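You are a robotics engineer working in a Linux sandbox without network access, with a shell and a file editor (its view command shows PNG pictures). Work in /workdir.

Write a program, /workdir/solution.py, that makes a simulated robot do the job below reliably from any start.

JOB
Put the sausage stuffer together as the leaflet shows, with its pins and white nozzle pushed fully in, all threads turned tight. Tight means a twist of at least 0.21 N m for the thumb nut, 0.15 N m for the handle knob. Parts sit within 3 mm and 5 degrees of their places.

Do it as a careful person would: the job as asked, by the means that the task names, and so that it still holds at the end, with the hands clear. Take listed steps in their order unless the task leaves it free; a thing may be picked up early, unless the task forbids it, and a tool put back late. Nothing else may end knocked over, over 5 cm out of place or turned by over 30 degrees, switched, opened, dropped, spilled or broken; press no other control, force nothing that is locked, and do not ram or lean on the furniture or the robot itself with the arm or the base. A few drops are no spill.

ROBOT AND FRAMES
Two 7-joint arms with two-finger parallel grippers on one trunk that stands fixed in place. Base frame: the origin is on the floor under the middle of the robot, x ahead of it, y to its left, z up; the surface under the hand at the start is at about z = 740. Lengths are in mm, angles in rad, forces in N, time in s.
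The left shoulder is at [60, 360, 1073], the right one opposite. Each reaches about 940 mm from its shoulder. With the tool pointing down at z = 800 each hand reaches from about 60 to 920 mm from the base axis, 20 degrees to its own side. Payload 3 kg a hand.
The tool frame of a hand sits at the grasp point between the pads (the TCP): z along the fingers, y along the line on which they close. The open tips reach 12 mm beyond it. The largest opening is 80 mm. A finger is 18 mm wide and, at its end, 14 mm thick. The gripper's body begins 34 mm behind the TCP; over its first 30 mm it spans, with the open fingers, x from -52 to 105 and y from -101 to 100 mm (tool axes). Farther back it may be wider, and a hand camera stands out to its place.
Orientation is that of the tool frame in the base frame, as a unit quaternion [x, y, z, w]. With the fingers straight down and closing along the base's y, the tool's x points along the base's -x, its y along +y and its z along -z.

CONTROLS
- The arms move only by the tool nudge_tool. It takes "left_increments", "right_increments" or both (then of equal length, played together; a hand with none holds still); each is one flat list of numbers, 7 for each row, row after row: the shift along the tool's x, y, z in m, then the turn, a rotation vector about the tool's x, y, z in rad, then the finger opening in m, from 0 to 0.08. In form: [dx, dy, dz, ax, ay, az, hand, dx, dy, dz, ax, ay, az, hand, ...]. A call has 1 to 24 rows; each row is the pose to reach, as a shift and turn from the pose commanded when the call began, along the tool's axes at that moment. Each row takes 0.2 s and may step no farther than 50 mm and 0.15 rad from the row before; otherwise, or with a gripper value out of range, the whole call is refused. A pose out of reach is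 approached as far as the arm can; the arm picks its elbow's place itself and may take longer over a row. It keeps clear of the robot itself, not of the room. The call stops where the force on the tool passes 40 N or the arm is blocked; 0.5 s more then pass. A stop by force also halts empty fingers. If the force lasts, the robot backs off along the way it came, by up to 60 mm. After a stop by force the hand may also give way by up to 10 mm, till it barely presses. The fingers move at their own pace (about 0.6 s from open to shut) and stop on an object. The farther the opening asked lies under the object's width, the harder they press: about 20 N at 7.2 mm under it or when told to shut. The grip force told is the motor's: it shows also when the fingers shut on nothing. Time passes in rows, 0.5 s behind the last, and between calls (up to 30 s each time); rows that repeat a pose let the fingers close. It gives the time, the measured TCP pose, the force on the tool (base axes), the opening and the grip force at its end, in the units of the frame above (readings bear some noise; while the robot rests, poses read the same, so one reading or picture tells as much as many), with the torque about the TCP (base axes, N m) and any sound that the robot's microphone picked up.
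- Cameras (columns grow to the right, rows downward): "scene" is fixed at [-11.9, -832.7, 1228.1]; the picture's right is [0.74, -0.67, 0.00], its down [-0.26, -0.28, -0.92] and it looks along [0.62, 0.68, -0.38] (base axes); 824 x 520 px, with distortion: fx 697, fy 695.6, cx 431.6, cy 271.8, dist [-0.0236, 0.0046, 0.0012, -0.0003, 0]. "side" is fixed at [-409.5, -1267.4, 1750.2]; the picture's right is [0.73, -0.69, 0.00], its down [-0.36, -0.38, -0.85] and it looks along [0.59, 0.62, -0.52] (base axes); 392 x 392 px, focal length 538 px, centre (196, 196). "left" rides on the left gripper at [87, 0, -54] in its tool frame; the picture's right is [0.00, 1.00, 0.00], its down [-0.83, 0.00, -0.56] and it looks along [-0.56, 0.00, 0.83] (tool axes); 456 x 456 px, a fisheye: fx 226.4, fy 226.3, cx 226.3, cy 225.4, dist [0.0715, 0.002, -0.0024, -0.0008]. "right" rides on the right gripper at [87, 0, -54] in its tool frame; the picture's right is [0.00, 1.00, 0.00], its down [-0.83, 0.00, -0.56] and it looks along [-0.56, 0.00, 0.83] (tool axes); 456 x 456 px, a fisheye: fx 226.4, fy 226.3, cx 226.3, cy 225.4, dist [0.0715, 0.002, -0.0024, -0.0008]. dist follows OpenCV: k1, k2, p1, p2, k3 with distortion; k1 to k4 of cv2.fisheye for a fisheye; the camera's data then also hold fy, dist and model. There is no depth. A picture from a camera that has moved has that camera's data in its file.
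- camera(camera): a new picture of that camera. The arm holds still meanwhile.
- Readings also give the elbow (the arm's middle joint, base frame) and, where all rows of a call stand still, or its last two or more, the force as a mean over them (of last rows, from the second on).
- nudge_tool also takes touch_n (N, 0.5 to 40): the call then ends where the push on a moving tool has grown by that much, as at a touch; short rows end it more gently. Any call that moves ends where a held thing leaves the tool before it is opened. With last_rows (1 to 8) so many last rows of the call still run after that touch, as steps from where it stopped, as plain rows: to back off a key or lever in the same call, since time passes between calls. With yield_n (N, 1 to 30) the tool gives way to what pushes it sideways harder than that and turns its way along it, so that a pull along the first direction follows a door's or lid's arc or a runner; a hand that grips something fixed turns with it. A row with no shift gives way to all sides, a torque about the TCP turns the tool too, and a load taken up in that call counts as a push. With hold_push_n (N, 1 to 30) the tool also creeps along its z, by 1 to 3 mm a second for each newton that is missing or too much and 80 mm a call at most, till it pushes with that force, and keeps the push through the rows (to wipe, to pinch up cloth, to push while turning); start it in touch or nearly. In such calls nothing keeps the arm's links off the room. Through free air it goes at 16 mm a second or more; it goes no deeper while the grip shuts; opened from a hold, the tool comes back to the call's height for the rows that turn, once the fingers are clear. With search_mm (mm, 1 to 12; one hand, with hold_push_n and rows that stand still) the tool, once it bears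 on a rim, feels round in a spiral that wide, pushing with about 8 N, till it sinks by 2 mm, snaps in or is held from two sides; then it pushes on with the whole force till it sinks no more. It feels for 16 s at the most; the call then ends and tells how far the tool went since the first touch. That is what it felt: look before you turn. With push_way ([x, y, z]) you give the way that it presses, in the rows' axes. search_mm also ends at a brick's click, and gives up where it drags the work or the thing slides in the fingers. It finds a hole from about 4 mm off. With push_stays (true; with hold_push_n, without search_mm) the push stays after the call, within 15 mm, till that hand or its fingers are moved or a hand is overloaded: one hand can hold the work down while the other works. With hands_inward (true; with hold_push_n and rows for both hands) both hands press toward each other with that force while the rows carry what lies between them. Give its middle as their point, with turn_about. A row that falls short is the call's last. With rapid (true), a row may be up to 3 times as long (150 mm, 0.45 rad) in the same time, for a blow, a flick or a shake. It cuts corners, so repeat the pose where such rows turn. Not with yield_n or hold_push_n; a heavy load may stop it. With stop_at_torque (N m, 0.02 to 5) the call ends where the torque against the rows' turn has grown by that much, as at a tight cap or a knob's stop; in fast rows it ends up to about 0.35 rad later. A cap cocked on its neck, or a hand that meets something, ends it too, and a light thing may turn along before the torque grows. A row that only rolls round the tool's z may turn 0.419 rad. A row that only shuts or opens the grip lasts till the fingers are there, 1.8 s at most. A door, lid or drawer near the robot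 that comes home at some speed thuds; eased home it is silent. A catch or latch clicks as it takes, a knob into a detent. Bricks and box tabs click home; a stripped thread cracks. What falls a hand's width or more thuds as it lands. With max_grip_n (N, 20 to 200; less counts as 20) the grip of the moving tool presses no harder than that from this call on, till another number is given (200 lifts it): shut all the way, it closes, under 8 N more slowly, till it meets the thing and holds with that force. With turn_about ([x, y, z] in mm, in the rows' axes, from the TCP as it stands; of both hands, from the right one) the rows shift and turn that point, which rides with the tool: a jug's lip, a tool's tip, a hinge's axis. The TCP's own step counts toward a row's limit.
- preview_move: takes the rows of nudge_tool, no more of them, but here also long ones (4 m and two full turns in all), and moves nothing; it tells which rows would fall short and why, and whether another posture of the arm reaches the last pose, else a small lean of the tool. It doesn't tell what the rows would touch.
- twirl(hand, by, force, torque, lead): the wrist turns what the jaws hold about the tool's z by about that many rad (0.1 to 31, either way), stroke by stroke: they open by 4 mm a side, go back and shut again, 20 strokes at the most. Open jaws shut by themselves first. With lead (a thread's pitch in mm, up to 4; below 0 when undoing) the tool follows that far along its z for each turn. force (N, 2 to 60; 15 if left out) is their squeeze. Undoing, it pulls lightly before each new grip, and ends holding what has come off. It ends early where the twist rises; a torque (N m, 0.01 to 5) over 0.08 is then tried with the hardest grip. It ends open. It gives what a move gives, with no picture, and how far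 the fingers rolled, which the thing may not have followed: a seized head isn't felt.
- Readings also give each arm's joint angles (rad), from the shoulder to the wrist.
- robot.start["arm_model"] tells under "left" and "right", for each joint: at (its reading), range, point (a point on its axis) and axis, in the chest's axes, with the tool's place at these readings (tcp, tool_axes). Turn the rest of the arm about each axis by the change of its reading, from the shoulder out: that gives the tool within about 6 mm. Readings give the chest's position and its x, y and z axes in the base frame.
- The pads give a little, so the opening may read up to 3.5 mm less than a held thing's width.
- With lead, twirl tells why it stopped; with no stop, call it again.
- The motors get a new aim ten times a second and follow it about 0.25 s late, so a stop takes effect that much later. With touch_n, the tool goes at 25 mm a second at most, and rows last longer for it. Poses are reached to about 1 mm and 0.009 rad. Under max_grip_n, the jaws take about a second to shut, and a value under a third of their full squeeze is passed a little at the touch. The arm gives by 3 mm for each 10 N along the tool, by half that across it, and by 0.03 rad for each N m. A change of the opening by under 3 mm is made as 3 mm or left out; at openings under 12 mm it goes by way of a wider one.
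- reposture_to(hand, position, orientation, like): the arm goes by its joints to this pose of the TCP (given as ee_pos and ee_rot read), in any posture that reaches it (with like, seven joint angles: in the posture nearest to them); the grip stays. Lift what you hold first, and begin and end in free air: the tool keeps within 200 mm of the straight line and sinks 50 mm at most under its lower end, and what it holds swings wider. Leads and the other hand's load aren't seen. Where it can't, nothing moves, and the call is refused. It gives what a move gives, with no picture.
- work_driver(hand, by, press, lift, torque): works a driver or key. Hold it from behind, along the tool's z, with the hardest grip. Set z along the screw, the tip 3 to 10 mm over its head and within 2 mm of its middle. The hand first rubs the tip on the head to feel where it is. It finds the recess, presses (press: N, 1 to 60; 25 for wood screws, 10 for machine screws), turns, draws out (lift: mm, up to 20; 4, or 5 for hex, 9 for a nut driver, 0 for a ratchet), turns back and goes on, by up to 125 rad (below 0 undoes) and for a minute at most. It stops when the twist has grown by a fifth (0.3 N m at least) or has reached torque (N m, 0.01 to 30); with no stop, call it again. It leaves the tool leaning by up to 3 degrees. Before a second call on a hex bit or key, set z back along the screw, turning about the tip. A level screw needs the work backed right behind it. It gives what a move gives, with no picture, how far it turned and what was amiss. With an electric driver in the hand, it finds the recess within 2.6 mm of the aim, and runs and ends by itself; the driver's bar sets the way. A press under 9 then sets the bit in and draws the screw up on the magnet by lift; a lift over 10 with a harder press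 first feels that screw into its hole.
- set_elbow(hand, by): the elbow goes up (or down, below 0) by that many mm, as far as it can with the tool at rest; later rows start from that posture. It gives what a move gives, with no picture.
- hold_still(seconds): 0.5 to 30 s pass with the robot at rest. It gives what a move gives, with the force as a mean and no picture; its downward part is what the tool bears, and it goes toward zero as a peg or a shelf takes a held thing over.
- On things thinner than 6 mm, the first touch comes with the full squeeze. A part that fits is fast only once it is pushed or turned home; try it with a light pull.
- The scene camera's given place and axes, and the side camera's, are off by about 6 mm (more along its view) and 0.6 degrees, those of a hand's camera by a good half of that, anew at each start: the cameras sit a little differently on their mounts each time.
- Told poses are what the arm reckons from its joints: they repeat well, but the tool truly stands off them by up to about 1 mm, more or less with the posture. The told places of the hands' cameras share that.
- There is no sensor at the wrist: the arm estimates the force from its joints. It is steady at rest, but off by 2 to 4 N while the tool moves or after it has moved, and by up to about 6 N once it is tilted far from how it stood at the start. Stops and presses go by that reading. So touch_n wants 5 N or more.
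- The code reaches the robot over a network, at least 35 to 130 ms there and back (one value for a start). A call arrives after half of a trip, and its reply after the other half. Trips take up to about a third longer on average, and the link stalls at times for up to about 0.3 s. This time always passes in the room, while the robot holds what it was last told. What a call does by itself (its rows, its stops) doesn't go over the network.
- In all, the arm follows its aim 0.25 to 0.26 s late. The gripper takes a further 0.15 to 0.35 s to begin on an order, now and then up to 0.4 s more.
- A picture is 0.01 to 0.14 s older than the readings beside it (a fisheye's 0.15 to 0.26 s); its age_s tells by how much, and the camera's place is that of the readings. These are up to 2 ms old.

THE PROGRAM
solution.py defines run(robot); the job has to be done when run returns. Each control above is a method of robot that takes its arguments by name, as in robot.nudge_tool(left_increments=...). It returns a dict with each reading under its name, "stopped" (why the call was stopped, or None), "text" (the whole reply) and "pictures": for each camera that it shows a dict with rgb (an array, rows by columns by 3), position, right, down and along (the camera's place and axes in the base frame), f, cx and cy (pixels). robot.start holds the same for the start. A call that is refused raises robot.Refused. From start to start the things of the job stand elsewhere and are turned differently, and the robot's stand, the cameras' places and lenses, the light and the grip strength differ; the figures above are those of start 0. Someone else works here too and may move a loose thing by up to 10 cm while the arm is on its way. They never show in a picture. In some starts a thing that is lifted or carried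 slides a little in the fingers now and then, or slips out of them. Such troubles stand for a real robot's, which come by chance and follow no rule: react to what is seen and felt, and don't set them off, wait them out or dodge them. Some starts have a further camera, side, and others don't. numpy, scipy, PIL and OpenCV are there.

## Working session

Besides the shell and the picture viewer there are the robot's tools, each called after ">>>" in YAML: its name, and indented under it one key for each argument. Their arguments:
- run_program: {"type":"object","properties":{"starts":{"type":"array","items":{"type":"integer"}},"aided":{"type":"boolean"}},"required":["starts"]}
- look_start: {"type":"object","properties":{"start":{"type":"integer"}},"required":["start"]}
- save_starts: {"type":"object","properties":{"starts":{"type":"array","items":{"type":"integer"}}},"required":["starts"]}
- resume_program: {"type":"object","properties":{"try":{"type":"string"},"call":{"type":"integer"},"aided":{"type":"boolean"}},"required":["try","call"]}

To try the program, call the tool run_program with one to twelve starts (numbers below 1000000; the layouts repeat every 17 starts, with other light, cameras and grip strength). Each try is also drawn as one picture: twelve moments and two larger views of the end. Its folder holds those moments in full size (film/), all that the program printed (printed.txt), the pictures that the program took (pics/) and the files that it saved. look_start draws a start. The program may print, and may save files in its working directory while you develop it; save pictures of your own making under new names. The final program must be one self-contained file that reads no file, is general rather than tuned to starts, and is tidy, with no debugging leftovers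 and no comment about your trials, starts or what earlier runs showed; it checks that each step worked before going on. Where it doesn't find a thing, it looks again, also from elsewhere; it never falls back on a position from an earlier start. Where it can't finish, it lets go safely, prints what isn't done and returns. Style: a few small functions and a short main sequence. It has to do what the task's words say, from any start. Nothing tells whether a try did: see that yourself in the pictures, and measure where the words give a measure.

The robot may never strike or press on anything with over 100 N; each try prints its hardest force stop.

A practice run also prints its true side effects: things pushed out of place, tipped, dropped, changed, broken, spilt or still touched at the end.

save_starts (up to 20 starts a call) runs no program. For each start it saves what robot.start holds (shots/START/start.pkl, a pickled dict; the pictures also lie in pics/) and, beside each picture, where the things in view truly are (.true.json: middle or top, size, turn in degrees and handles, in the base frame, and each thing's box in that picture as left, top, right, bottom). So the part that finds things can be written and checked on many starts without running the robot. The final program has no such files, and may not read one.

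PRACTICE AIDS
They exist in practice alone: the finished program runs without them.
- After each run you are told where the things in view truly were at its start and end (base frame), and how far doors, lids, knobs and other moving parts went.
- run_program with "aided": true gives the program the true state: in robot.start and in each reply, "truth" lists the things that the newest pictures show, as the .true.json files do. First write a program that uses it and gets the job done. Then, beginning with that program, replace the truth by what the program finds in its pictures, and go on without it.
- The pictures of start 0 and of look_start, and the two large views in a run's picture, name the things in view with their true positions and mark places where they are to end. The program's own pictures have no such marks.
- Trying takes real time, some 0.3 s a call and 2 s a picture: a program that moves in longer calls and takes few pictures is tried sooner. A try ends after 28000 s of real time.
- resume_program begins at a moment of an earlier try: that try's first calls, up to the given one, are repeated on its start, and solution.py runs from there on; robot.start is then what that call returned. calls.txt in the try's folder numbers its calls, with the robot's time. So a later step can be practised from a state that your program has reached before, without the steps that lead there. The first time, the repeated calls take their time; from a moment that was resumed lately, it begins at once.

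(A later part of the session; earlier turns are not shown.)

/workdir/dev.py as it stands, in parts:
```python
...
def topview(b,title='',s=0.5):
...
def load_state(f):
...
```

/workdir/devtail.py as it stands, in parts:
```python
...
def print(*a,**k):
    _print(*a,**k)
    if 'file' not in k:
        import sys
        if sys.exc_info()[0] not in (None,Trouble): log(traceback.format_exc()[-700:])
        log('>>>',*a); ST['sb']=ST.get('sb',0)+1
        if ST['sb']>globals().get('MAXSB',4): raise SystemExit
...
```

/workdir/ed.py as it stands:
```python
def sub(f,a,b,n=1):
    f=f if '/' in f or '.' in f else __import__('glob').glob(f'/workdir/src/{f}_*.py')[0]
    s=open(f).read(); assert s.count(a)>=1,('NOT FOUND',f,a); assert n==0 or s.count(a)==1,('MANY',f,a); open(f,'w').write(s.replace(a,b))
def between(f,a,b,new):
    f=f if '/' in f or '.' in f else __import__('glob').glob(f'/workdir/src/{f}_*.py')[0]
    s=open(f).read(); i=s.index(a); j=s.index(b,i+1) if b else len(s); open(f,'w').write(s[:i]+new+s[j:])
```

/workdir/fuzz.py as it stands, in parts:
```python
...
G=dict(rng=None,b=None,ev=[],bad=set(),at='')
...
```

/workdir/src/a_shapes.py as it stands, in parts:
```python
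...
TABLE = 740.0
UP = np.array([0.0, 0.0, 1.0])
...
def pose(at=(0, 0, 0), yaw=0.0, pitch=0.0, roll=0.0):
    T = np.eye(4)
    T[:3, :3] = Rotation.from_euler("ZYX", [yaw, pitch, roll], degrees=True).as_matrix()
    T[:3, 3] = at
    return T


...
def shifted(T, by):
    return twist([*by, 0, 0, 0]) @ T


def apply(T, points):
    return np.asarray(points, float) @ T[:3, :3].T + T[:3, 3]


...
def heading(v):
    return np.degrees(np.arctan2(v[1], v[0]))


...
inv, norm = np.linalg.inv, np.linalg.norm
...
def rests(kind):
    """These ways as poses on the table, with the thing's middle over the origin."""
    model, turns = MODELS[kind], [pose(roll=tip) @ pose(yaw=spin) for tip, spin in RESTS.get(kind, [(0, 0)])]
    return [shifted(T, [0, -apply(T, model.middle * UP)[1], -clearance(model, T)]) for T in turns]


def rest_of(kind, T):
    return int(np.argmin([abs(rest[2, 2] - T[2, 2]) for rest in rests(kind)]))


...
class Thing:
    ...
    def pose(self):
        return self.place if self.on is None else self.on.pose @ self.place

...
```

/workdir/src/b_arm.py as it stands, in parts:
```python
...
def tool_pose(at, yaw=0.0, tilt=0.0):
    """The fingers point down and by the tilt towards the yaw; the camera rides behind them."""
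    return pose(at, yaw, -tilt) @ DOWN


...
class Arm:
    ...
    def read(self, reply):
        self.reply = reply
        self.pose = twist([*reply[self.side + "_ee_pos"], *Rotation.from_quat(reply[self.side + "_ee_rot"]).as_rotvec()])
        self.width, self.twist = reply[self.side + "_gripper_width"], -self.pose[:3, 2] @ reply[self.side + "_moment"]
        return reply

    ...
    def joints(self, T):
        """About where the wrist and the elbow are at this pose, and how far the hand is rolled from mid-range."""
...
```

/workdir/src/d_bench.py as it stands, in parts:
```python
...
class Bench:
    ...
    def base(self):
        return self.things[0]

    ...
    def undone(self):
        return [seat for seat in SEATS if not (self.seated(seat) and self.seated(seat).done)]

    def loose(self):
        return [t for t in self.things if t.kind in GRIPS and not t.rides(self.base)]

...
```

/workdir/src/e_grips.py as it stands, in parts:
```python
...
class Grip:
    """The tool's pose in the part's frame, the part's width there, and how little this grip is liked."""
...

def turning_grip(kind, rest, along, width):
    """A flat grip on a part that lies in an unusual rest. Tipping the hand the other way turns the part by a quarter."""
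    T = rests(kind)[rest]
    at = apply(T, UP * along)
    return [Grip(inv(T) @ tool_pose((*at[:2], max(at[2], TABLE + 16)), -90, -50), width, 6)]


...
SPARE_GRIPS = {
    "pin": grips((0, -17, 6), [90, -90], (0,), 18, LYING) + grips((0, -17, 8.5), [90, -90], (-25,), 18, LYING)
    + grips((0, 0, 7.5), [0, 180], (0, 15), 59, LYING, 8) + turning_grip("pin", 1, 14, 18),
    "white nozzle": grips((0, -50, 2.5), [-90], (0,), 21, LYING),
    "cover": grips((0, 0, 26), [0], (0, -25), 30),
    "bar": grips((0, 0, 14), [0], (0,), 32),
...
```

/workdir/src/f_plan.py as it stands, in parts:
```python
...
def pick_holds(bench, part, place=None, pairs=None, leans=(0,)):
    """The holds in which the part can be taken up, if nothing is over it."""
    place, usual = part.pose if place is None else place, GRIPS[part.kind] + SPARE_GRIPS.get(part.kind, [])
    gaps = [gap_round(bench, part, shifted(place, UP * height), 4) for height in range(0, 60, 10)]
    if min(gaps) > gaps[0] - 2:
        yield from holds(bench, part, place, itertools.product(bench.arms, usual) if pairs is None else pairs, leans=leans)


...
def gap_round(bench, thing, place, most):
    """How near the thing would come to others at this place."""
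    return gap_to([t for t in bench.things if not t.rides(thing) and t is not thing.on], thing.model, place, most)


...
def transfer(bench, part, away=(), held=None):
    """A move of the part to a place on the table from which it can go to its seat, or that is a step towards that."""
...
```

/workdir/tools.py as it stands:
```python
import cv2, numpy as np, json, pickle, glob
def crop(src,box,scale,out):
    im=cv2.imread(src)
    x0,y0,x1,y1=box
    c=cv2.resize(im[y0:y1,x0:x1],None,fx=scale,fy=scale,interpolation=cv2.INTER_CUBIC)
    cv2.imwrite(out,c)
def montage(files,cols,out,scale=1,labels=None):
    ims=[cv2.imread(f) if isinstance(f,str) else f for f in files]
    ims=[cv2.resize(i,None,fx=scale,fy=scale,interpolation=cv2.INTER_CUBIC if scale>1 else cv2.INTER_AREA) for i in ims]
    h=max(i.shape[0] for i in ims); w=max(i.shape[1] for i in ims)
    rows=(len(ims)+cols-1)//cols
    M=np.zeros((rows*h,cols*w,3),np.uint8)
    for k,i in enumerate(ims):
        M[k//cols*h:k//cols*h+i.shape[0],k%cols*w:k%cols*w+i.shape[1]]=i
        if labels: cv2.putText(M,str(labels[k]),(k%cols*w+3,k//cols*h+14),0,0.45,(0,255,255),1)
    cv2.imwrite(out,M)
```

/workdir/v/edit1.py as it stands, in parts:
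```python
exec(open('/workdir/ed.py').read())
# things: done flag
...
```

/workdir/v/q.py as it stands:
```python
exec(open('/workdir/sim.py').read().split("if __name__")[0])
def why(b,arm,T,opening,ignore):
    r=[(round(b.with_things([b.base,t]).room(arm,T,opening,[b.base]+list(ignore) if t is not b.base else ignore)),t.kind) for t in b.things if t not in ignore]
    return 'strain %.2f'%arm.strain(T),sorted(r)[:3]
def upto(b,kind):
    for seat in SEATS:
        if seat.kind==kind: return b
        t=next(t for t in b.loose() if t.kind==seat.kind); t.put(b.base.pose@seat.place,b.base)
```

```bash
cd /workdir && cat fuzz.py devtail.py lg.sh build.py
```

```text
# kinematic dry run of the whole program with random moves and drops: python fuzz.py seed...
exec(open('/workdir/v/q.py').read())
import traceback
G=dict(rng=None,b=None,ev=[],bad=set(),at='')
def nudge(s,poses,openings=None,**o):
    b=G['b']
    if openings: s.opening=openings[-1]
    s.width=s.opening if s.opening else G.get('w',0)
    for T in poses[::3]+poses[-1:]:
        st=s.strain(T)
        if st>1.12 and not (norm(T[:3,3]-s.home[:3,3])<150): G['bad'].add('strain:%s:%s'%(s.side[0],G['at']))
        if not G.get('low') and b.room(s,T,s.opening,[t for t in b.things if t in G.get('ign',[])],0)<-4: G['bad'].add('hit:%s'%G['at'])
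    o_=b.arms[s is b.arms[0]]
    if G['at'][:7]!='tighten' and s.gap(poses[-1],o_,o_.pose)<-10: G['bad'].add('arms:%s'%G['at'])
    s.pose=poses[-1]
Arm.nudge=nudge; Arm.wound_up=lambda s:False
Arm.read=lambda s,r: Arm_read(s,r) if 'left_ee_pos' in r else r
def Arm_read(s,reply):
    s.reply=reply; s.pose=twist([*reply[s.side+"_ee_pos"],*Rotation.from_quat(reply[s.side+"_ee_rot"]).as_rotvec()]); s.width=80; s.twist=0
FR.twirl=lambda s,**k:{'stopped':'twist'}
Bench.look=lambda s,a:None
def check_neighbours(*a): pass
def locate_held(*a): pass
def try_places(*a): pass
def holds_twist(*a): return True
def shows(*a): return False
def examine(b,p): list(inspect(b,p)); return True
def locate_stuffer(b,v,hosts,*a):
    r=G['rng']; b.base.place=G['base']@pose((*r.normal(0,.8,2),0),r.normal(0,.2))
    for h in hosts: h.place=h.ideal@pose((*r.normal(0,.6,2),0))
def misplacement(b,v,p): locate_stuffer(b,v,{p:0}); return np.zeros(3)
def survey(b):
    G['base']=b.base.place
    for arm in b.arms:
        b.turn_to(arm,80); arm.pose=arm.within_reach(tool_pose((*LOOKOUTS[arm.side][-1],TABLE+335),0,-10))
def scatter(b,t,reach,turn,rest=None):
    r=G['rng']
    for _ in range(200):
        a,d=r.uniform(0,6.3),r.uniform(.3,1)*reach; at=np.r_[t.pose[:2,3]+d*np.array([np.cos(a),np.sin(a)]),0]
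        P=pose(at,r.uniform(-180,180))@rests(t.kind)[rest] if rest is not None else shifted(t.pose,at-t.pose[:3,3]*[1,1,0])
        if gap_round(b,t,P,turn)>=turn and apply(P,t.model.cloud)[:,0].min()>b.edge-10 and -640<P[1,3]<450: t.put(P); return True
def locate(b,v,t,hi):
    r=G['rng']
    if not hi and not G.get('moved') and t.on is None and r.random()<.08 and scatter(b,t,100,15):
        G['moved']=1; G['ev'].append('~%s%s'%(t.kind[:4],t.pose[:2,3].round())); raise Trouble('moved')
def stage(name):
    f=globals()[name]
    def g(b,*a):
        old=G['at'],G.get('ign',[]); p=next((x for x in a if isinstance(x,Thing)),None) or next((b.seated(x) for x in a if isinstance(x,Seat)),None) or a[0].thing
        G['at']=name+':'+p.kind; G['ign']=[p]+(b.all('handle') if name=='tighten' else []); G['w']=a[0].grip.width if name=='take' else G.get('w',0)
        try: r=f(b,*a)
        finally: G['at'],G['ign']=old
        if name=='take' and r and p.kind in DROPS and G['rng'].random()<.09:
            arm=p.on; k=G['rng'].choice(DROPS[p.kind]); p.put(p.pose)
            if scatter(b,p,130,2,k): G['w']=0; arm.width=0; G['ev'].append('v%s%d%s'%(p.kind[:4],k,p.pose[:2,3].round())); raise Trouble('dropped')
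            p.put(p.pose,arm)
        return r
    globals()[name]=g
DROPS={'nut':[0,1,2,3],'knob':[0,1,2],'pin':[0,0,0,1],'bar':[0],'handle':[0,0,1],'cover':[0,0,0,1],'barrel':[0],'plunger':[0],'column':[1,1,2],'yellow nozzle':[1],'white nozzle':[0]}
for n in('take','install','put_down','tighten','push_home','shove'): stage(n)
_nm=next_move
def next_move(b,seat):
    G['n']+=1; return _nm(b,seat)
def store(b,f):
    idx=lambda o: None if o is None else (o.side if isinstance(o,Arm) else b.things.index(o))
    pickle.dump(dict(done=[t.done for t in b.things],edge=b.edge,things=[(t.kind,t.place,idx(t.on),t.ideal) for t in b.things],arms=[(a.mount,a.opening) for a in b.arms],poses=[a.pose for a in b.arms]),open(f,'wb'))
if __name__=='__main__':
  ST=sorted(glob.glob('/workdir/states/*.pkl'))+[min(glob.glob(d+'/s*.pkl'),key=lambda f:int(f.split('/s')[-1][:-4])) for d in sorted(glob.glob('/workdir/runs/05[8]_*')+glob.glob('/workdir/runs/06[5]_*')) if glob.glob(d+'/s*.pkl')]
  for seed in map(int,sys.argv[1:]):
    f=ST[seed%len(ST)]; b=load_state(f); G.update(b=b,rng=np.random.default_rng(seed),ev=[],bad=set(),moved=0,n=0,base=b.base.place,w=0); t0=time.time(); res='FAIL'; last=None
    for i in range(9):
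        try: assemble(b); res='ok'; break
        except Trouble as e:
            if str(e) not in('moved','dropped'):
                G['ev'].append(str(e).replace('no way to bring the','NOWAY').replace(' to its place',''));  store(b,f'/workdir/v/fz{seed}.pkl')
                if G['ev'][-3:]==[G['ev'][-1]]*3: break
        except Exception: G['ev'].append(traceback.format_exc()[-300:]); break
    print(seed,f[9:].replace('runs/','').replace('.pkl','').replace('_start','/'),res,'n%d %.0fs'%(G['n'],time.time()-t0),'; '.join(G['ev']).replace('. ',' ').replace('.]',']'),*sorted(G['bad']),flush=True)
# development wrapper: logs, overlays, resume
import pickle,time,traceback,os
exec(open('/workdir/layouts.py').read())
exec('def overlay'+open('/workdir/dev.py').read().split('def overlay')[1].split("exec(open")[0])
np.set_printoptions(precision=1,suppress=True,linewidth=250,floatmode='fixed')
LOG=open('log.txt','w'); ST={'n':0,'truth':[],'t0':time.time(),'clock':0}
def log(*a): print(ST['n'],*a,file=LOG,flush=True)
def xyz(T): return np.r_[T[:3,3],np.degrees(untwist(T)[3:])]
class Counting:
    def __init__(s,r): s.r=r; s.start=r.start; s.Refused=r.Refused
    def __getattr__(s,k):
        f=getattr(s.r,k)
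        def g(**kw):
            ST['c']=ST.get('c',0)+1
            if ST['c']>globals().get('MAXCALLS',2000) or time.time()-ST.setdefault('t1',time.time())>globals().get('MAXT',6000): log('WATCHDOG'); raise SystemExit
            r=f(**kw); ST['n']+=1; ST['clock']=r.get('clock',ST['clock'])
            if r.get('left_elbow') is not None and r['left_elbow'][1]>ST.get('el',400): ST['el']=r['left_elbow'][1]+10; log('   ELBOW',r['left_elbow'],r['left_ee_pos'])
            if r.get('truth'): ST['truth']=r['truth']; ST['all']=ST.get('all',[])+(r['truth'] if k=='camera' else [])
            L=[l for l in r['text'].split('\n') if l and not any(l.startswith(p) for p in('left_','right_','chest','clock','truth'))]
            t=' | '.join(L)
            if k=='twirl':
                if r['stopped']: log('   twirl',r['stopped'][:90])
            elif (r.get('stopped') and 'as much as was asked' not in t) or any(w in t for w in('sound','heard','short','reach','thud')): log('   !!',k,t[:260])
            return r
        return g
def true_err(t,TR=None):
    c=apply(t.pose,t.model.middle); o=[u for u in TR or ST['truth'] if NAMES.get(u['name'])==t.kind]
    if not o: return ''
    u=min(o,key=lambda u:norm(c-u['centre'])); return 'true-est %s yaw %s tilt %s'%(np.round(u['centre']-c),u['yaw'],u['tilt'])
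def snap(b,v,show,name): cv2.imwrite(f"o{ST['n']:04d}_{name.replace(' ','_')}.jpg",overlay(v,show,b.things,size=640,full=True))
def q(b,V,t): a=agreement(V,t,b.things); return 'agr %.2f/%d col %.2f'%(*a,colouring(V,t,b.things)[0])
def wrap_(name,after=None,before=None):
    f=globals()[name]
    def g(*a,**k):
        x=before(*a,**k) if before else None; r=None
        try: r=f(*a,**k); return r
        finally:
            if after:
                try: after(x,r,*a,**k)
                except Exception as e: log('   (log error)',name,repr(e))
    globals()[name]=g
def _nm(x,m,b,seat):
    if isinstance(m,Drag): log('PLAN drag',m.thing.kind,m.arm.side,m.shift[:2],'cost %.0f'%m.cost)
    elif m: log('PLAN',m.part.kind,'SEAT' if m.seat else 'to %s'%m.put.place[:2,3].round(),m.pick.arm.side,'from',m.part.pose[:2,3].round(),'grip',(GRIPS[m.part.kind]+SPARE_GRIPS.get(m.part.kind,[])).index(m.pick.grip),'cost %.0f'%m.cost,'t %.0f/%.0f'%(ST['clock'],time.time()-ST['t0']))
wrap_('next_move',_nm)
wrap_('locate',lambda p,r,b,v,t,hi:(log('  locate',t.kind,xyz(inv(p)@t.pose)[[0,1,2,5]],q(b,[v],t),true_err(t)),snap(b,v,[u for u in b.things if u.rides(t)],'loc'+t.kind)),lambda b,v,t,hi:(save(b,v,'l'),t.pose)[1])
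wrap_('locate_held',lambda p,r,b,v,t:(log('  held'+(' SLID %s'%xyz(t.gripped@inv(p)) if t.gripped is not p else ''),xyz(t.place@inv(t.gripped)),q(b,[v],t),true_err(t)),snap(b,v,[t],'held'+t.kind)),lambda b,v,t:(setattr(t,'place',t.gripped),save(b,v,'h'),t.gripped)[2])
def _ls(p,r,b,v,loose,*a):
    G=[t for t in b.things if t.rides(b.base)]; s,c=np.array([agreement([v],t,b.things) for t in G]).T
    log('  stuffer',xyz(inv(p)@b.base.pose)[[0,1,2,5]],'agr %.2f/%d'%(s@c/max(c.sum(),1),c.sum()),*['%s %s %s'%(t.kind,xyz(inv(t.ideal)@t.place),q(b,[v],t)) for t in loose])
    snap(b,v,G+b.load(v.arm),'stuffer')
wrap_('locate_stuffer',_ls,lambda b,*a:b.base.pose)
def rel_truth(b,kinds):
    B=[u for u in ST['truth'] if u['name']=='stuffer base']
    if not B: return
    P=pose((*B[0]['centre'][:2],740),B[0]['yaw'])@pose((0,4,0))
    log('  TRUE',*['%s %s y%d t%d z%s;'%(NAMES[u['name']],apply(inv(P),u['centre']),wrap(u['yaw']-B[0]['yaw']),u['tilt'],u['foot_top_z'][0]-740) for u in ST['truth'] if NAMES.get(u['name']) in kinds and norm(apply(inv(P),u['centre'])[:2])<135])
wrap_('misplacement',lambda x,r,b,v,t:rel_truth(b,{t.kind,'barrel'} if t.kind in('white nozzle','plunger') else {t.kind}),lambda b,v,t:save(b,v,'m'))
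def _survey(x,r,b):
    log('SURVEY done t %.0f/%.0f'%(ST['clock'],time.time()-ST['t0']),*[np.r_[a.mount[:3],np.degrees(a.mount[3:])] for a in b.arms])
    pickle.dump([dict(side=v.arm.side,tool=v.tool,opening=v.opening,pic=v.lens,tag='survey') for v in ST['tour']],open(f"views{ST['n']}.pkl",'wb')); save(b)
def _tour(x,r,b,d): ST['tour']=ST['tour']+r
wrap_('tour',_tour)
wrap_('survey',_survey,lambda b:ST.update(tour=[],all=[]))
wrap_('search',lambda p,r,b,t,V,lost,th:(not r or len(V)>8 or b.edge) and log('  search',t.kind,r,t.pose[:3,3],'up %.2f'%t.pose[2,2],q(b,V,t),true_err(t,ST['all'])))
def _ex(p,r,b,t):
    log('  examine',t.kind,r,'at',apply(t.pose,t.model.middle),'tip %.0f'%np.degrees(np.arccos(np.clip(t.pose[2,2],-1,1))),ST.pop('fill',''),q(b,ST['iv'],t),true_err(t))
    pickle.dump([dict(side=v.arm.side,tool=v.tool,opening=v.opening,pic=v.lens,truth=ST['truth']) for v in ST['iv']],open(f"iv{ST['n']}.pkl",'wb')); save(b,None,'e')
wrap_('examine',_ex)
wrap_('is_on_its_seat',lambda x,r,b,t:log('  on seat',t.kind,r,xyz(inv(t.ideal)@t.place),q(b,ST['iv'],t),true_err(t)))
wrap_('steady',lambda x,r,b,v,*a:log('  steady'))
wrap_('match',lambda p,r,*a:ST.update(fill='fill %.2f'%r))
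_insp=inspect
def inspect(b,t): ST['iv']=list(_insp(b,t)); return ST['iv']
wrap_('take',lambda x,r,b,h,t:log('  take',r,'width',h.arm.width))
wrap_('holds_twist',lambda x,r,a,s,sw,tq:log('  twist',r,'need %.2f'%tq,ST['tq']),lambda *a:ST.update(tq=[]))
_mv=Arm.move
def mv(s,*a,**k): _mv(s,*a,**k); ST.get('tq',[]).append((round(float(s.twist),2),s.width))
Arm.move=mv
_feel=Arm.feel
def feel(s,goal,way,force=7):
    r=_feel(s,goal,way,force); log('  feel left %.1f'%r,'touch' if s.reply['stopped'] else 'free','F',np.array(s.reply[s.side+'_force'])); return r
Arm.feel=feel
_unw=Arm.unwind
def unw(s): log('  unwind',s.side); _unw(s)
Arm.unwind=unw
def save(b,v=None,name='s'):
    idx=lambda o: None if o is None else (o.side if isinstance(o,Arm) else b.things.index(o))
    pickle.dump(dict(**({'view':dict(side=v.arm.side,tool=v.tool,opening=v.opening,pic=v.lens),'truth':ST['truth']} if v else {'truth':ST.get('all',[])[-200:]}),doubtful=[idx(t) for t in b.doubtful],done=[t.done for t in b.things],n=ST['n'],k=ST.get('k',0),edge=b.edge,model=b.robot.start['arm_model'],things=[(t.kind,t.place,idx(t.on),t.ideal) for t in b.things],arms=[(a.mount,a.opening) for a in b.arms],wood=[a.wood for a in b.arms]),open(f"{name}{ST['n']}.pkl",'wb'))
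def restore(b,s):
    b.things=[Thing(k,p) for k,p,_,_ in s['things']]; b.edge=s['edge']
    for t,(_,_,o,i) in zip(b.things,s['things']): t.ideal=i; t.on=None if o is None else (b.things[o] if isinstance(o,int) else b.arms[o=='left'])
    for a,(m,o),w in zip(b.arms,s['arms'],s.get('wood') or pickle.load(open(os.path.dirname(RESUME)+'/wood.pkl','rb'))): a.mount,a.opening,a.wood=m,o,w
    for seat in SEATS[:s['k']]:
        if b.seated(seat): b.seated(seat).done=True
    b.doubtful={b.things[i] for i in s.get('doubtful',[])}
_fill=fill
def fill(b,seat):
    k=[s is seat for s in SEATS].index(True)
    ST['k']=k; log('STEP',k,seat.kind); save(b)
    if k>=globals().get('STOP',99): raise SystemExit
    _fill(b,seat)
_print=print
def print(*a,**k):
    _print(*a,**k)
    if 'file' not in k:
        import sys
        if sys.exc_info()[0] not in (None,Trouble): log(traceback.format_exc()[-700:])
        log('>>>',*a); ST['sb']=ST.get('sb',0)+1
        if ST['sb']>globals().get('MAXSB',4): raise SystemExit
_run=run
def run(robot):
    global let_go,survey
    R=Counting(robot)
    R.start.setdefault('arm_model',pickle.load(open('/workdir/shots/0/start.pkl','rb'))['arm_model'])
    if globals().get('RESUME'):
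        s=pickle.load(open(RESUME,'rb')); ST['n']=s['n']; ST['skip']=s['k']; R.start.setdefault('arm_model',s['model'])
        init=Bench.__init__
        def new(b,r): init(b,r); restore(b,s)
        Bench.__init__=new; lg,sv=let_go,survey
        def first(b): global let_go,survey; let_go,survey=lg,sv
        let_go,survey=(lambda b:None),first
    try: globals().get('experiment',_run)(R)
    except SystemExit: log('EXIT')
    except Exception: log(traceback.format_exc()); _print('CRASH',traceback.format_exc()[-300:])
    import resource; log('END t %.0f/%.0f cpu %.0f mem %d'%(ST['clock'],time.time()-ST['t0'],time.process_time(),resource.getrusage(0).ru_maxrss/1000))
#!/bin/bash
# lg.sh [run] [from call] : compact log
d=$(ls -d /workdir/runs/${1} /workdir/runs/${1:-*}_* 2>/dev/null | tail -1); echo $d; awk -v n=${2:-0} '$1+0>=n || $1!~/^[0-9]/' $d/log.txt | grep -v "^[0-9]*   stuffer.*[0-9]/[0-9]*$" | sed 's/  */ /g; s/\[ /[/g; s/\.0\([] ]\)/\1/g; s/true-est/e/; s/ yaw [-0-9]*//; s/tilt /t/; s/agr //g' | sed -E "s/(left|right) joints allow a turn[^|]*\|?//" | cut -c1-${3:-170} | head -${4:-260}
# python build.py            -> final solution.py
# python build.py dev [X=..] -> with the development wrapper; e.g. STOP=3 RESUME='"path"' EXP=file
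import glob,sys
s=''.join(open(f).read() for f in sorted(glob.glob('/workdir/src/[a-z]_*.py')))
if len(sys.argv)>1:
    s+='\n'+''.join(a+'\n' for a in sys.argv[2:] if not a.startswith('EXP='))+open('/workdir/devtail.py').read()+''.join(open(a[4:]).read() for a in sys.argv[2:] if a.startswith('EXP='))
compile(s,'solution.py','exec'); open('/workdir/solution.py','w').write(s); print(len(s.split('\n')),'lines')
```

```bash
cd /workdir && export OMP_NUM_THREADS=1 && python build.py && cat v/q.py | head -40; grep -n "def " dev.py
```

```text
1836 lines
exec(open('/workdir/sim.py').read().split("if __name__")[0])
def why(b,arm,T,opening,ignore):
    r=[(round(b.with_things([b.base,t]).room(arm,T,opening,[b.base]+list(ignore) if t is not b.base else ignore)),t.kind) for t in b.things if t not in ignore]
    return 'strain %.2f'%arm.strain(T),sorted(r)[:3]
def upto(b,kind):
    for seat in SEATS:
        if seat.kind==kind: return b
        t=next(t for t in b.loose() if t.kind==seat.kind); t.put(b.base.pose@seat.place,b.base)
6:    def __init__(s,side): s.side=side; s.mount=np.zeros(6)
7:def load_views(f):
12:def overlay(v,show,things=None,size=500,gain=1.3,full=False,pad=10):
26:def load_run(k,run='037'):
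31:def xyz(T): return np.r_[T[:3,3],np.degrees(untwist(T)[3:])]
32:def load_cal(k):
36:def topview(b,title='',s=0.5):
47:def load_state(f):
59:def view_at(b,run,call,width):
66:def views_of(b,f):
71:def first(d,p): return min(glob.glob(f'{d}/{p}[0-9]*.pkl'),key=lambda f:int(f.split('/')[-1][len(p):-4]))
```

```bash
cd /workdir && export OMP_NUM_THREADS=1 && sed -n 36,58p dev.py && cat > v/t14.py <<'E'
exec(open('/workdir/v/q.py').read())
ims=[]
for k in (14,11):
    b=load_state(f'/workdir/v/fz{k}.pkl'); ims.append(topview(b,str(k)))
    print(k,[(t.kind,t.pose[:2,3].round(),rest_of(t.kind,t.pose)) for t in b.loose()],b.base.pose[:2,3],heading(b.base.pose[:,0]),b.edge)
    seat=b.undone()[0]
    for t in b.loose():
        if t.kind==seat.kind:
            H=list(pick_holds(b,t)); print(t.kind,len(H),[(h.arm.side,round(h.cost)) for h in H], transfer(b,t) is not None)
cv2.imwrite('/workdir/v/a.png',np.hstack(ims))
E
timeout 500 python v/t14.py
```

```text
def topview(b,title='',s=0.5):
    im=np.full((int(850*s),int(1250*s),3),255,np.uint8)
    px=lambda p:(int((500-p[1])*s),int((1150-p[0])*s))
    for x in range(300,1151,100): cv2.line(im,px((x,500)),px((x,-750)),(230,230,230)); cv2.putText(im,str(x),px((x,500)),0,.3,(0,0,0))
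    for y in range(-700,501,100): cv2.line(im,px((300,y)),px((1150,y)),(230,230,230)); cv2.putText(im,str(y),px((305,y)),0,.3,(0,0,0))
    for t in b.things:
        for _,sh in t.model.solids:
            P=apply(t.pose@sh.frame,sh.edges(None,7)[0]); cv2.polylines(im,[cv2.convexHull(np.array([px(p) for p in P],np.int32))],True,(0,0,200) if t.kind in('base','leaflet','holder') else (150,0,0),1)
        if not t.on: cv2.putText(im,t.kind[:4],px(t.pose[:3,3]+[-12,10,0]),0,.35,(0,100,0))
    cv2.putText(im,title,(40,15),0,.5,(0,0,0)); return im
class FR: pass
def load_state(f):
    s=pickle.load(open(f,'rb')); r=FR(); r.start=pickle.load(open('/workdir/shots/0/start.pkl','rb')); b=Bench(r)
    b.things=[Thing(k,p) for k,p,_,_ in s['things']]; b.edge=s['edge']
    for t,(_,_,o,i) in zip(b.things,s['things']): t.ideal=i; t.on=None if o is None else (b.things[o] if isinstance(o,int) else b.arms[o=='left'])
    for a,(m,o) in zip(b.arms,s['arms']): a.mount,a.opening=m,o
    for t,d in zip(b.things,s.get("done",[])): t.done=d
    b.truth=s.get('truth'); b.doubtful={b.things[i] for i in s.get('doubtful',[])}
    w=os.path.dirname(f)+'/wood.pkl'
    for a,w in zip(b.arms,s.get('wood') or (pickle.load(open(w,'rb')) if os.path.exists(w) else [])): a.wood=w
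    if 'view' in s:
        d=s['view']; a=b.arms[d['side']=='left']; a.pose,a.width=d['tool'],d['opening']; b.view=View(a,d['pic'])
    return b
14 [('cover', array([ 716., -449.]), 0), ('plunger', array([ 586., -464.]), 0), ('barrel', array([ 899., -511.]), 0), ('bar', array([531.,  70.]), 0), ('pin', array([ 670., -149.]), 1), ('knob', array([ 695., -558.]), 0), ('handle', array([831., 279.]), 0), ('nut', array([ 654., -341.]), 0), ('nut', array([ 530., -200.]), 0), ('white nozzle', array([730., 189.]), 0)] [ 784.06 -135.  ] -78.82006997045573 497.49775487179056
pin 0 [] False
11 [('cover', array([ 684., -337.]), 0), ('plunger', array([ 508., -427.]), 0), ('barrel', array([ 833., -365.]), 0), ('bar', array([635., 223.]), 0), ('pin', array([ 563., -221.]), 0), ('pin', array([ 672., -500.]), 0), ('knob', array([ 849., -458.]), 0), ('handle', array([540., 176.]), 0), ('nut', array([ 654., -244.]), 0), ('nut', array([545., -32.]), 0), ('column', array([947., 275.]), 1), ('white nozzle', array([759., 245.]), 0)] [681.65 -75.23] -86.44976784462271 468.989400838691
column 0 [] False
```

```bash
cd /workdir && export OMP_NUM_THREADS=1 && cat > v/e1.py <<'E'
exec(open('/workdir/ed.py').read())
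sub('e','''def turning_grip(kind, rest, along, width):
    """A flat grip on a part that lies in an unusual rest. Tipping the hand the other way turns the part by a quarter."""
    T = rests(kind)[rest]
    at = apply(T, UP * along)
    return [Grip(inv(T) @ tool_pose((*at[:2], max(at[2], TABLE + 16)), -90, -50), width, 6)]
''','''def fallen_grips(kind, rest, along, width, tilts=(-50,)):
    """Grips on a part that lies in an unusual rest. From a flat one, tipping the hand over turns the part by a quarter."""
    T = rests(kind)[rest]
    at = apply(T, UP * along)
    return [Grip(inv(T) @ tool_pose((*at[:2], max(at[2], TABLE + 16)), -90, tilt), width, 6) for tilt in tilts]
''')
s=open('/workdir/src/e_grips.py').read().replace('turning_grip(','fallen_grips(')
s=s.replace('''fallen_grips("pin", 1, 14, 18),
''','''fallen_grips("pin", 1, 14, 18) + fallen_grips("pin", 1, 2, 18, (0,)),
    "column": fallen_grips("column", 1, 75, 20, (0, 20, -20)) + fallen_grips("column", 2, 75, 14, (0, 20, -20)),
    "yellow nozzle": fallen_grips("yellow nozzle", 1, 50, 19.5, (0, 20, -20)),
''')
open('/workdir/src/e_grips.py','w').write(s)
E
python v/e1.py; python build.py; timeout 500 python v/t14.py
```

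```text
1838 lines
14 [('cover', array([ 716., -449.]), 0), ('plunger', array([ 586., -464.]), 0), ('barrel', array([ 899., -511.]), 0), ('bar', array([531.,  70.]), 0), ('pin', array([ 670., -149.]), 1), ('knob', array([ 695., -558.]), 0), ('handle', array([831., 279.]), 0), ('nut', array([ 654., -341.]), 0), ('nut', array([ 530., -200.]), 0), ('white nozzle', array([730., 189.]), 0)] [ 784.06 -135.  ] -78.82006997045573 497.49775487179056
pin 0 [] False
11 [('cover', array([ 684., -337.]), 0), ('plunger', array([ 508., -427.]), 0), ('barrel', array([ 833., -365.]), 0), ('bar', array([635., 223.]), 0), ('pin', array([ 563., -221.]), 0), ('pin', array([ 672., -500.]), 0), ('knob', array([ 849., -458.]), 0), ('handle', array([540., 176.]), 0), ('nut', array([ 654., -244.]), 0), ('nut', array([545., -32.]), 0), ('column', array([947., 275.]), 1), ('white nozzle', array([759., 245.]), 0)] [681.65 -75.23] -86.44976784462271 468.989400838691
column 0 [] False
```

```bash
cd /workdir && export OMP_NUM_THREADS=1 && cat > v/t14.py <<'E'
exec(open('/workdir/v/q.py').read())
b=load_state(f'/workdir/v/fz14.pkl')
t=[t for t in b.loose() if t.kind=='pin'][0]
print([round(gap_round(b,t,shifted(t.pose,UP*h),4),1) for h in range(0,60,10)])
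for g in SPARE_GRIPS['pin'][-2:]:
  for yaw in (0,180):
    T=t.pose@pose(yaw=yaw)@g.tool
    print(T[:3,3],T[:3,2],heading(-T[:,0]),[why(b,a,T,g.opening,[t]) for a in b.arms])
E
timeout 500 python v/t14.py
```

```text
[4, 4, 4, 4, 4, 4]
[ 669.99 -149.05  756.  ] [ 0.19  0.74 -0.64] -104.08316424789102 [('strain 0.58', [(-1, 'base'), (4, 'bar'), (4, 'barrel')]), ('strain 1.90', [(-1, 'base'), (4, 'bar'), (4, 'barrel')])]
[ 669.99 -149.05  756.  ] [-0.19 -0.74 -0.64] 75.91683575210898 [('strain 0.77', [(-16, 'column'), (-12, 'base'), (3, 'pin')]), ('strain 0.72', [(-16, 'column'), (-12, 'base'), (3, 'pin')])]
[ 669.99 -149.05  768.  ] [-0. -0. -1.] -104.08316424789102 [('strain 1.45', [(2, 'base'), (30, 'bar'), (30, 'barrel')]), ('strain 1.02', [(2, 'base'), (30, 'bar'), (30, 'barrel')])]
[ 669.99 -149.05  768.  ] [-0. -0. -1.] 75.91683575210898 [('strain 0.00', [(2, 'base'), (30, 'bar'), (30, 'barrel')]), ('strain 1.27', [(2, 'base'), (30, 'bar'), (30, 'barrel')])]
```

```bash
cd /workdir && export OMP_NUM_THREADS=1 && cat > v/t15.py <<'E'
import sys
src=open('/workdir/fuzz.py').read().replace("G['bad'].add('strain:%s:%s'%(s.side[0],G['at']))","G['bad'].add('strain:%s:%s'%(s.side[0],G['at'])); print(round(st,2),T[:3,3].round(),T[:3,2].round(2),[np.round(j) for j in s.joints(T)],[f.name for f in traceback.extract_stack()[-7:-1]])")
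exec(src)
E
timeout 550 python v/t15.py 3 13 14
```

```text
1.16 [707. -68. 992.] [-0.   -0.92 -0.39] [array([ 621.,  128., 1062.]), array([ 373.,  421., 1147.]), np.float64(-37.0)] ['assemble', 'fill', 'g', 'tighten', 'let_go', 'follow']
3 states/12 ok n20 25s ~barr[ 651 -446] strain:l:tighten:knob
1.53 [757. -19. 992.] [ 0.19 -0.9  -0.39] [array([ 633.,  157., 1057.]), array([ 369.,  433., 1149.]), np.float64(-33.0)] ['assemble', 'fill', 'g', 'tighten', 'let_go', 'follow']
1.12 [755. -18. 997.] [ 0.18 -0.85 -0.5 ] [array([ 633.,  154., 1077.]), array([ 363.,  419., 1181.]), np.float64(-28.0)] ['tighten', 'let_go', 'park', 'travel', 'move', 'follow']
13 states/9 ok n17 36s  strain:l:tighten:knob
14 058/26/s29 FAIL n13 33s vpin1[ 670 -149]; NOWAY pin; vpin0[603 -61]; vbarr0[ 903 -581]; NOWAY barrel; NOWAY barrel; NOWAY barrel
```

```bash
cd /workdir && python build.py dev MAXSB=8
```

```text
1966 lines
```

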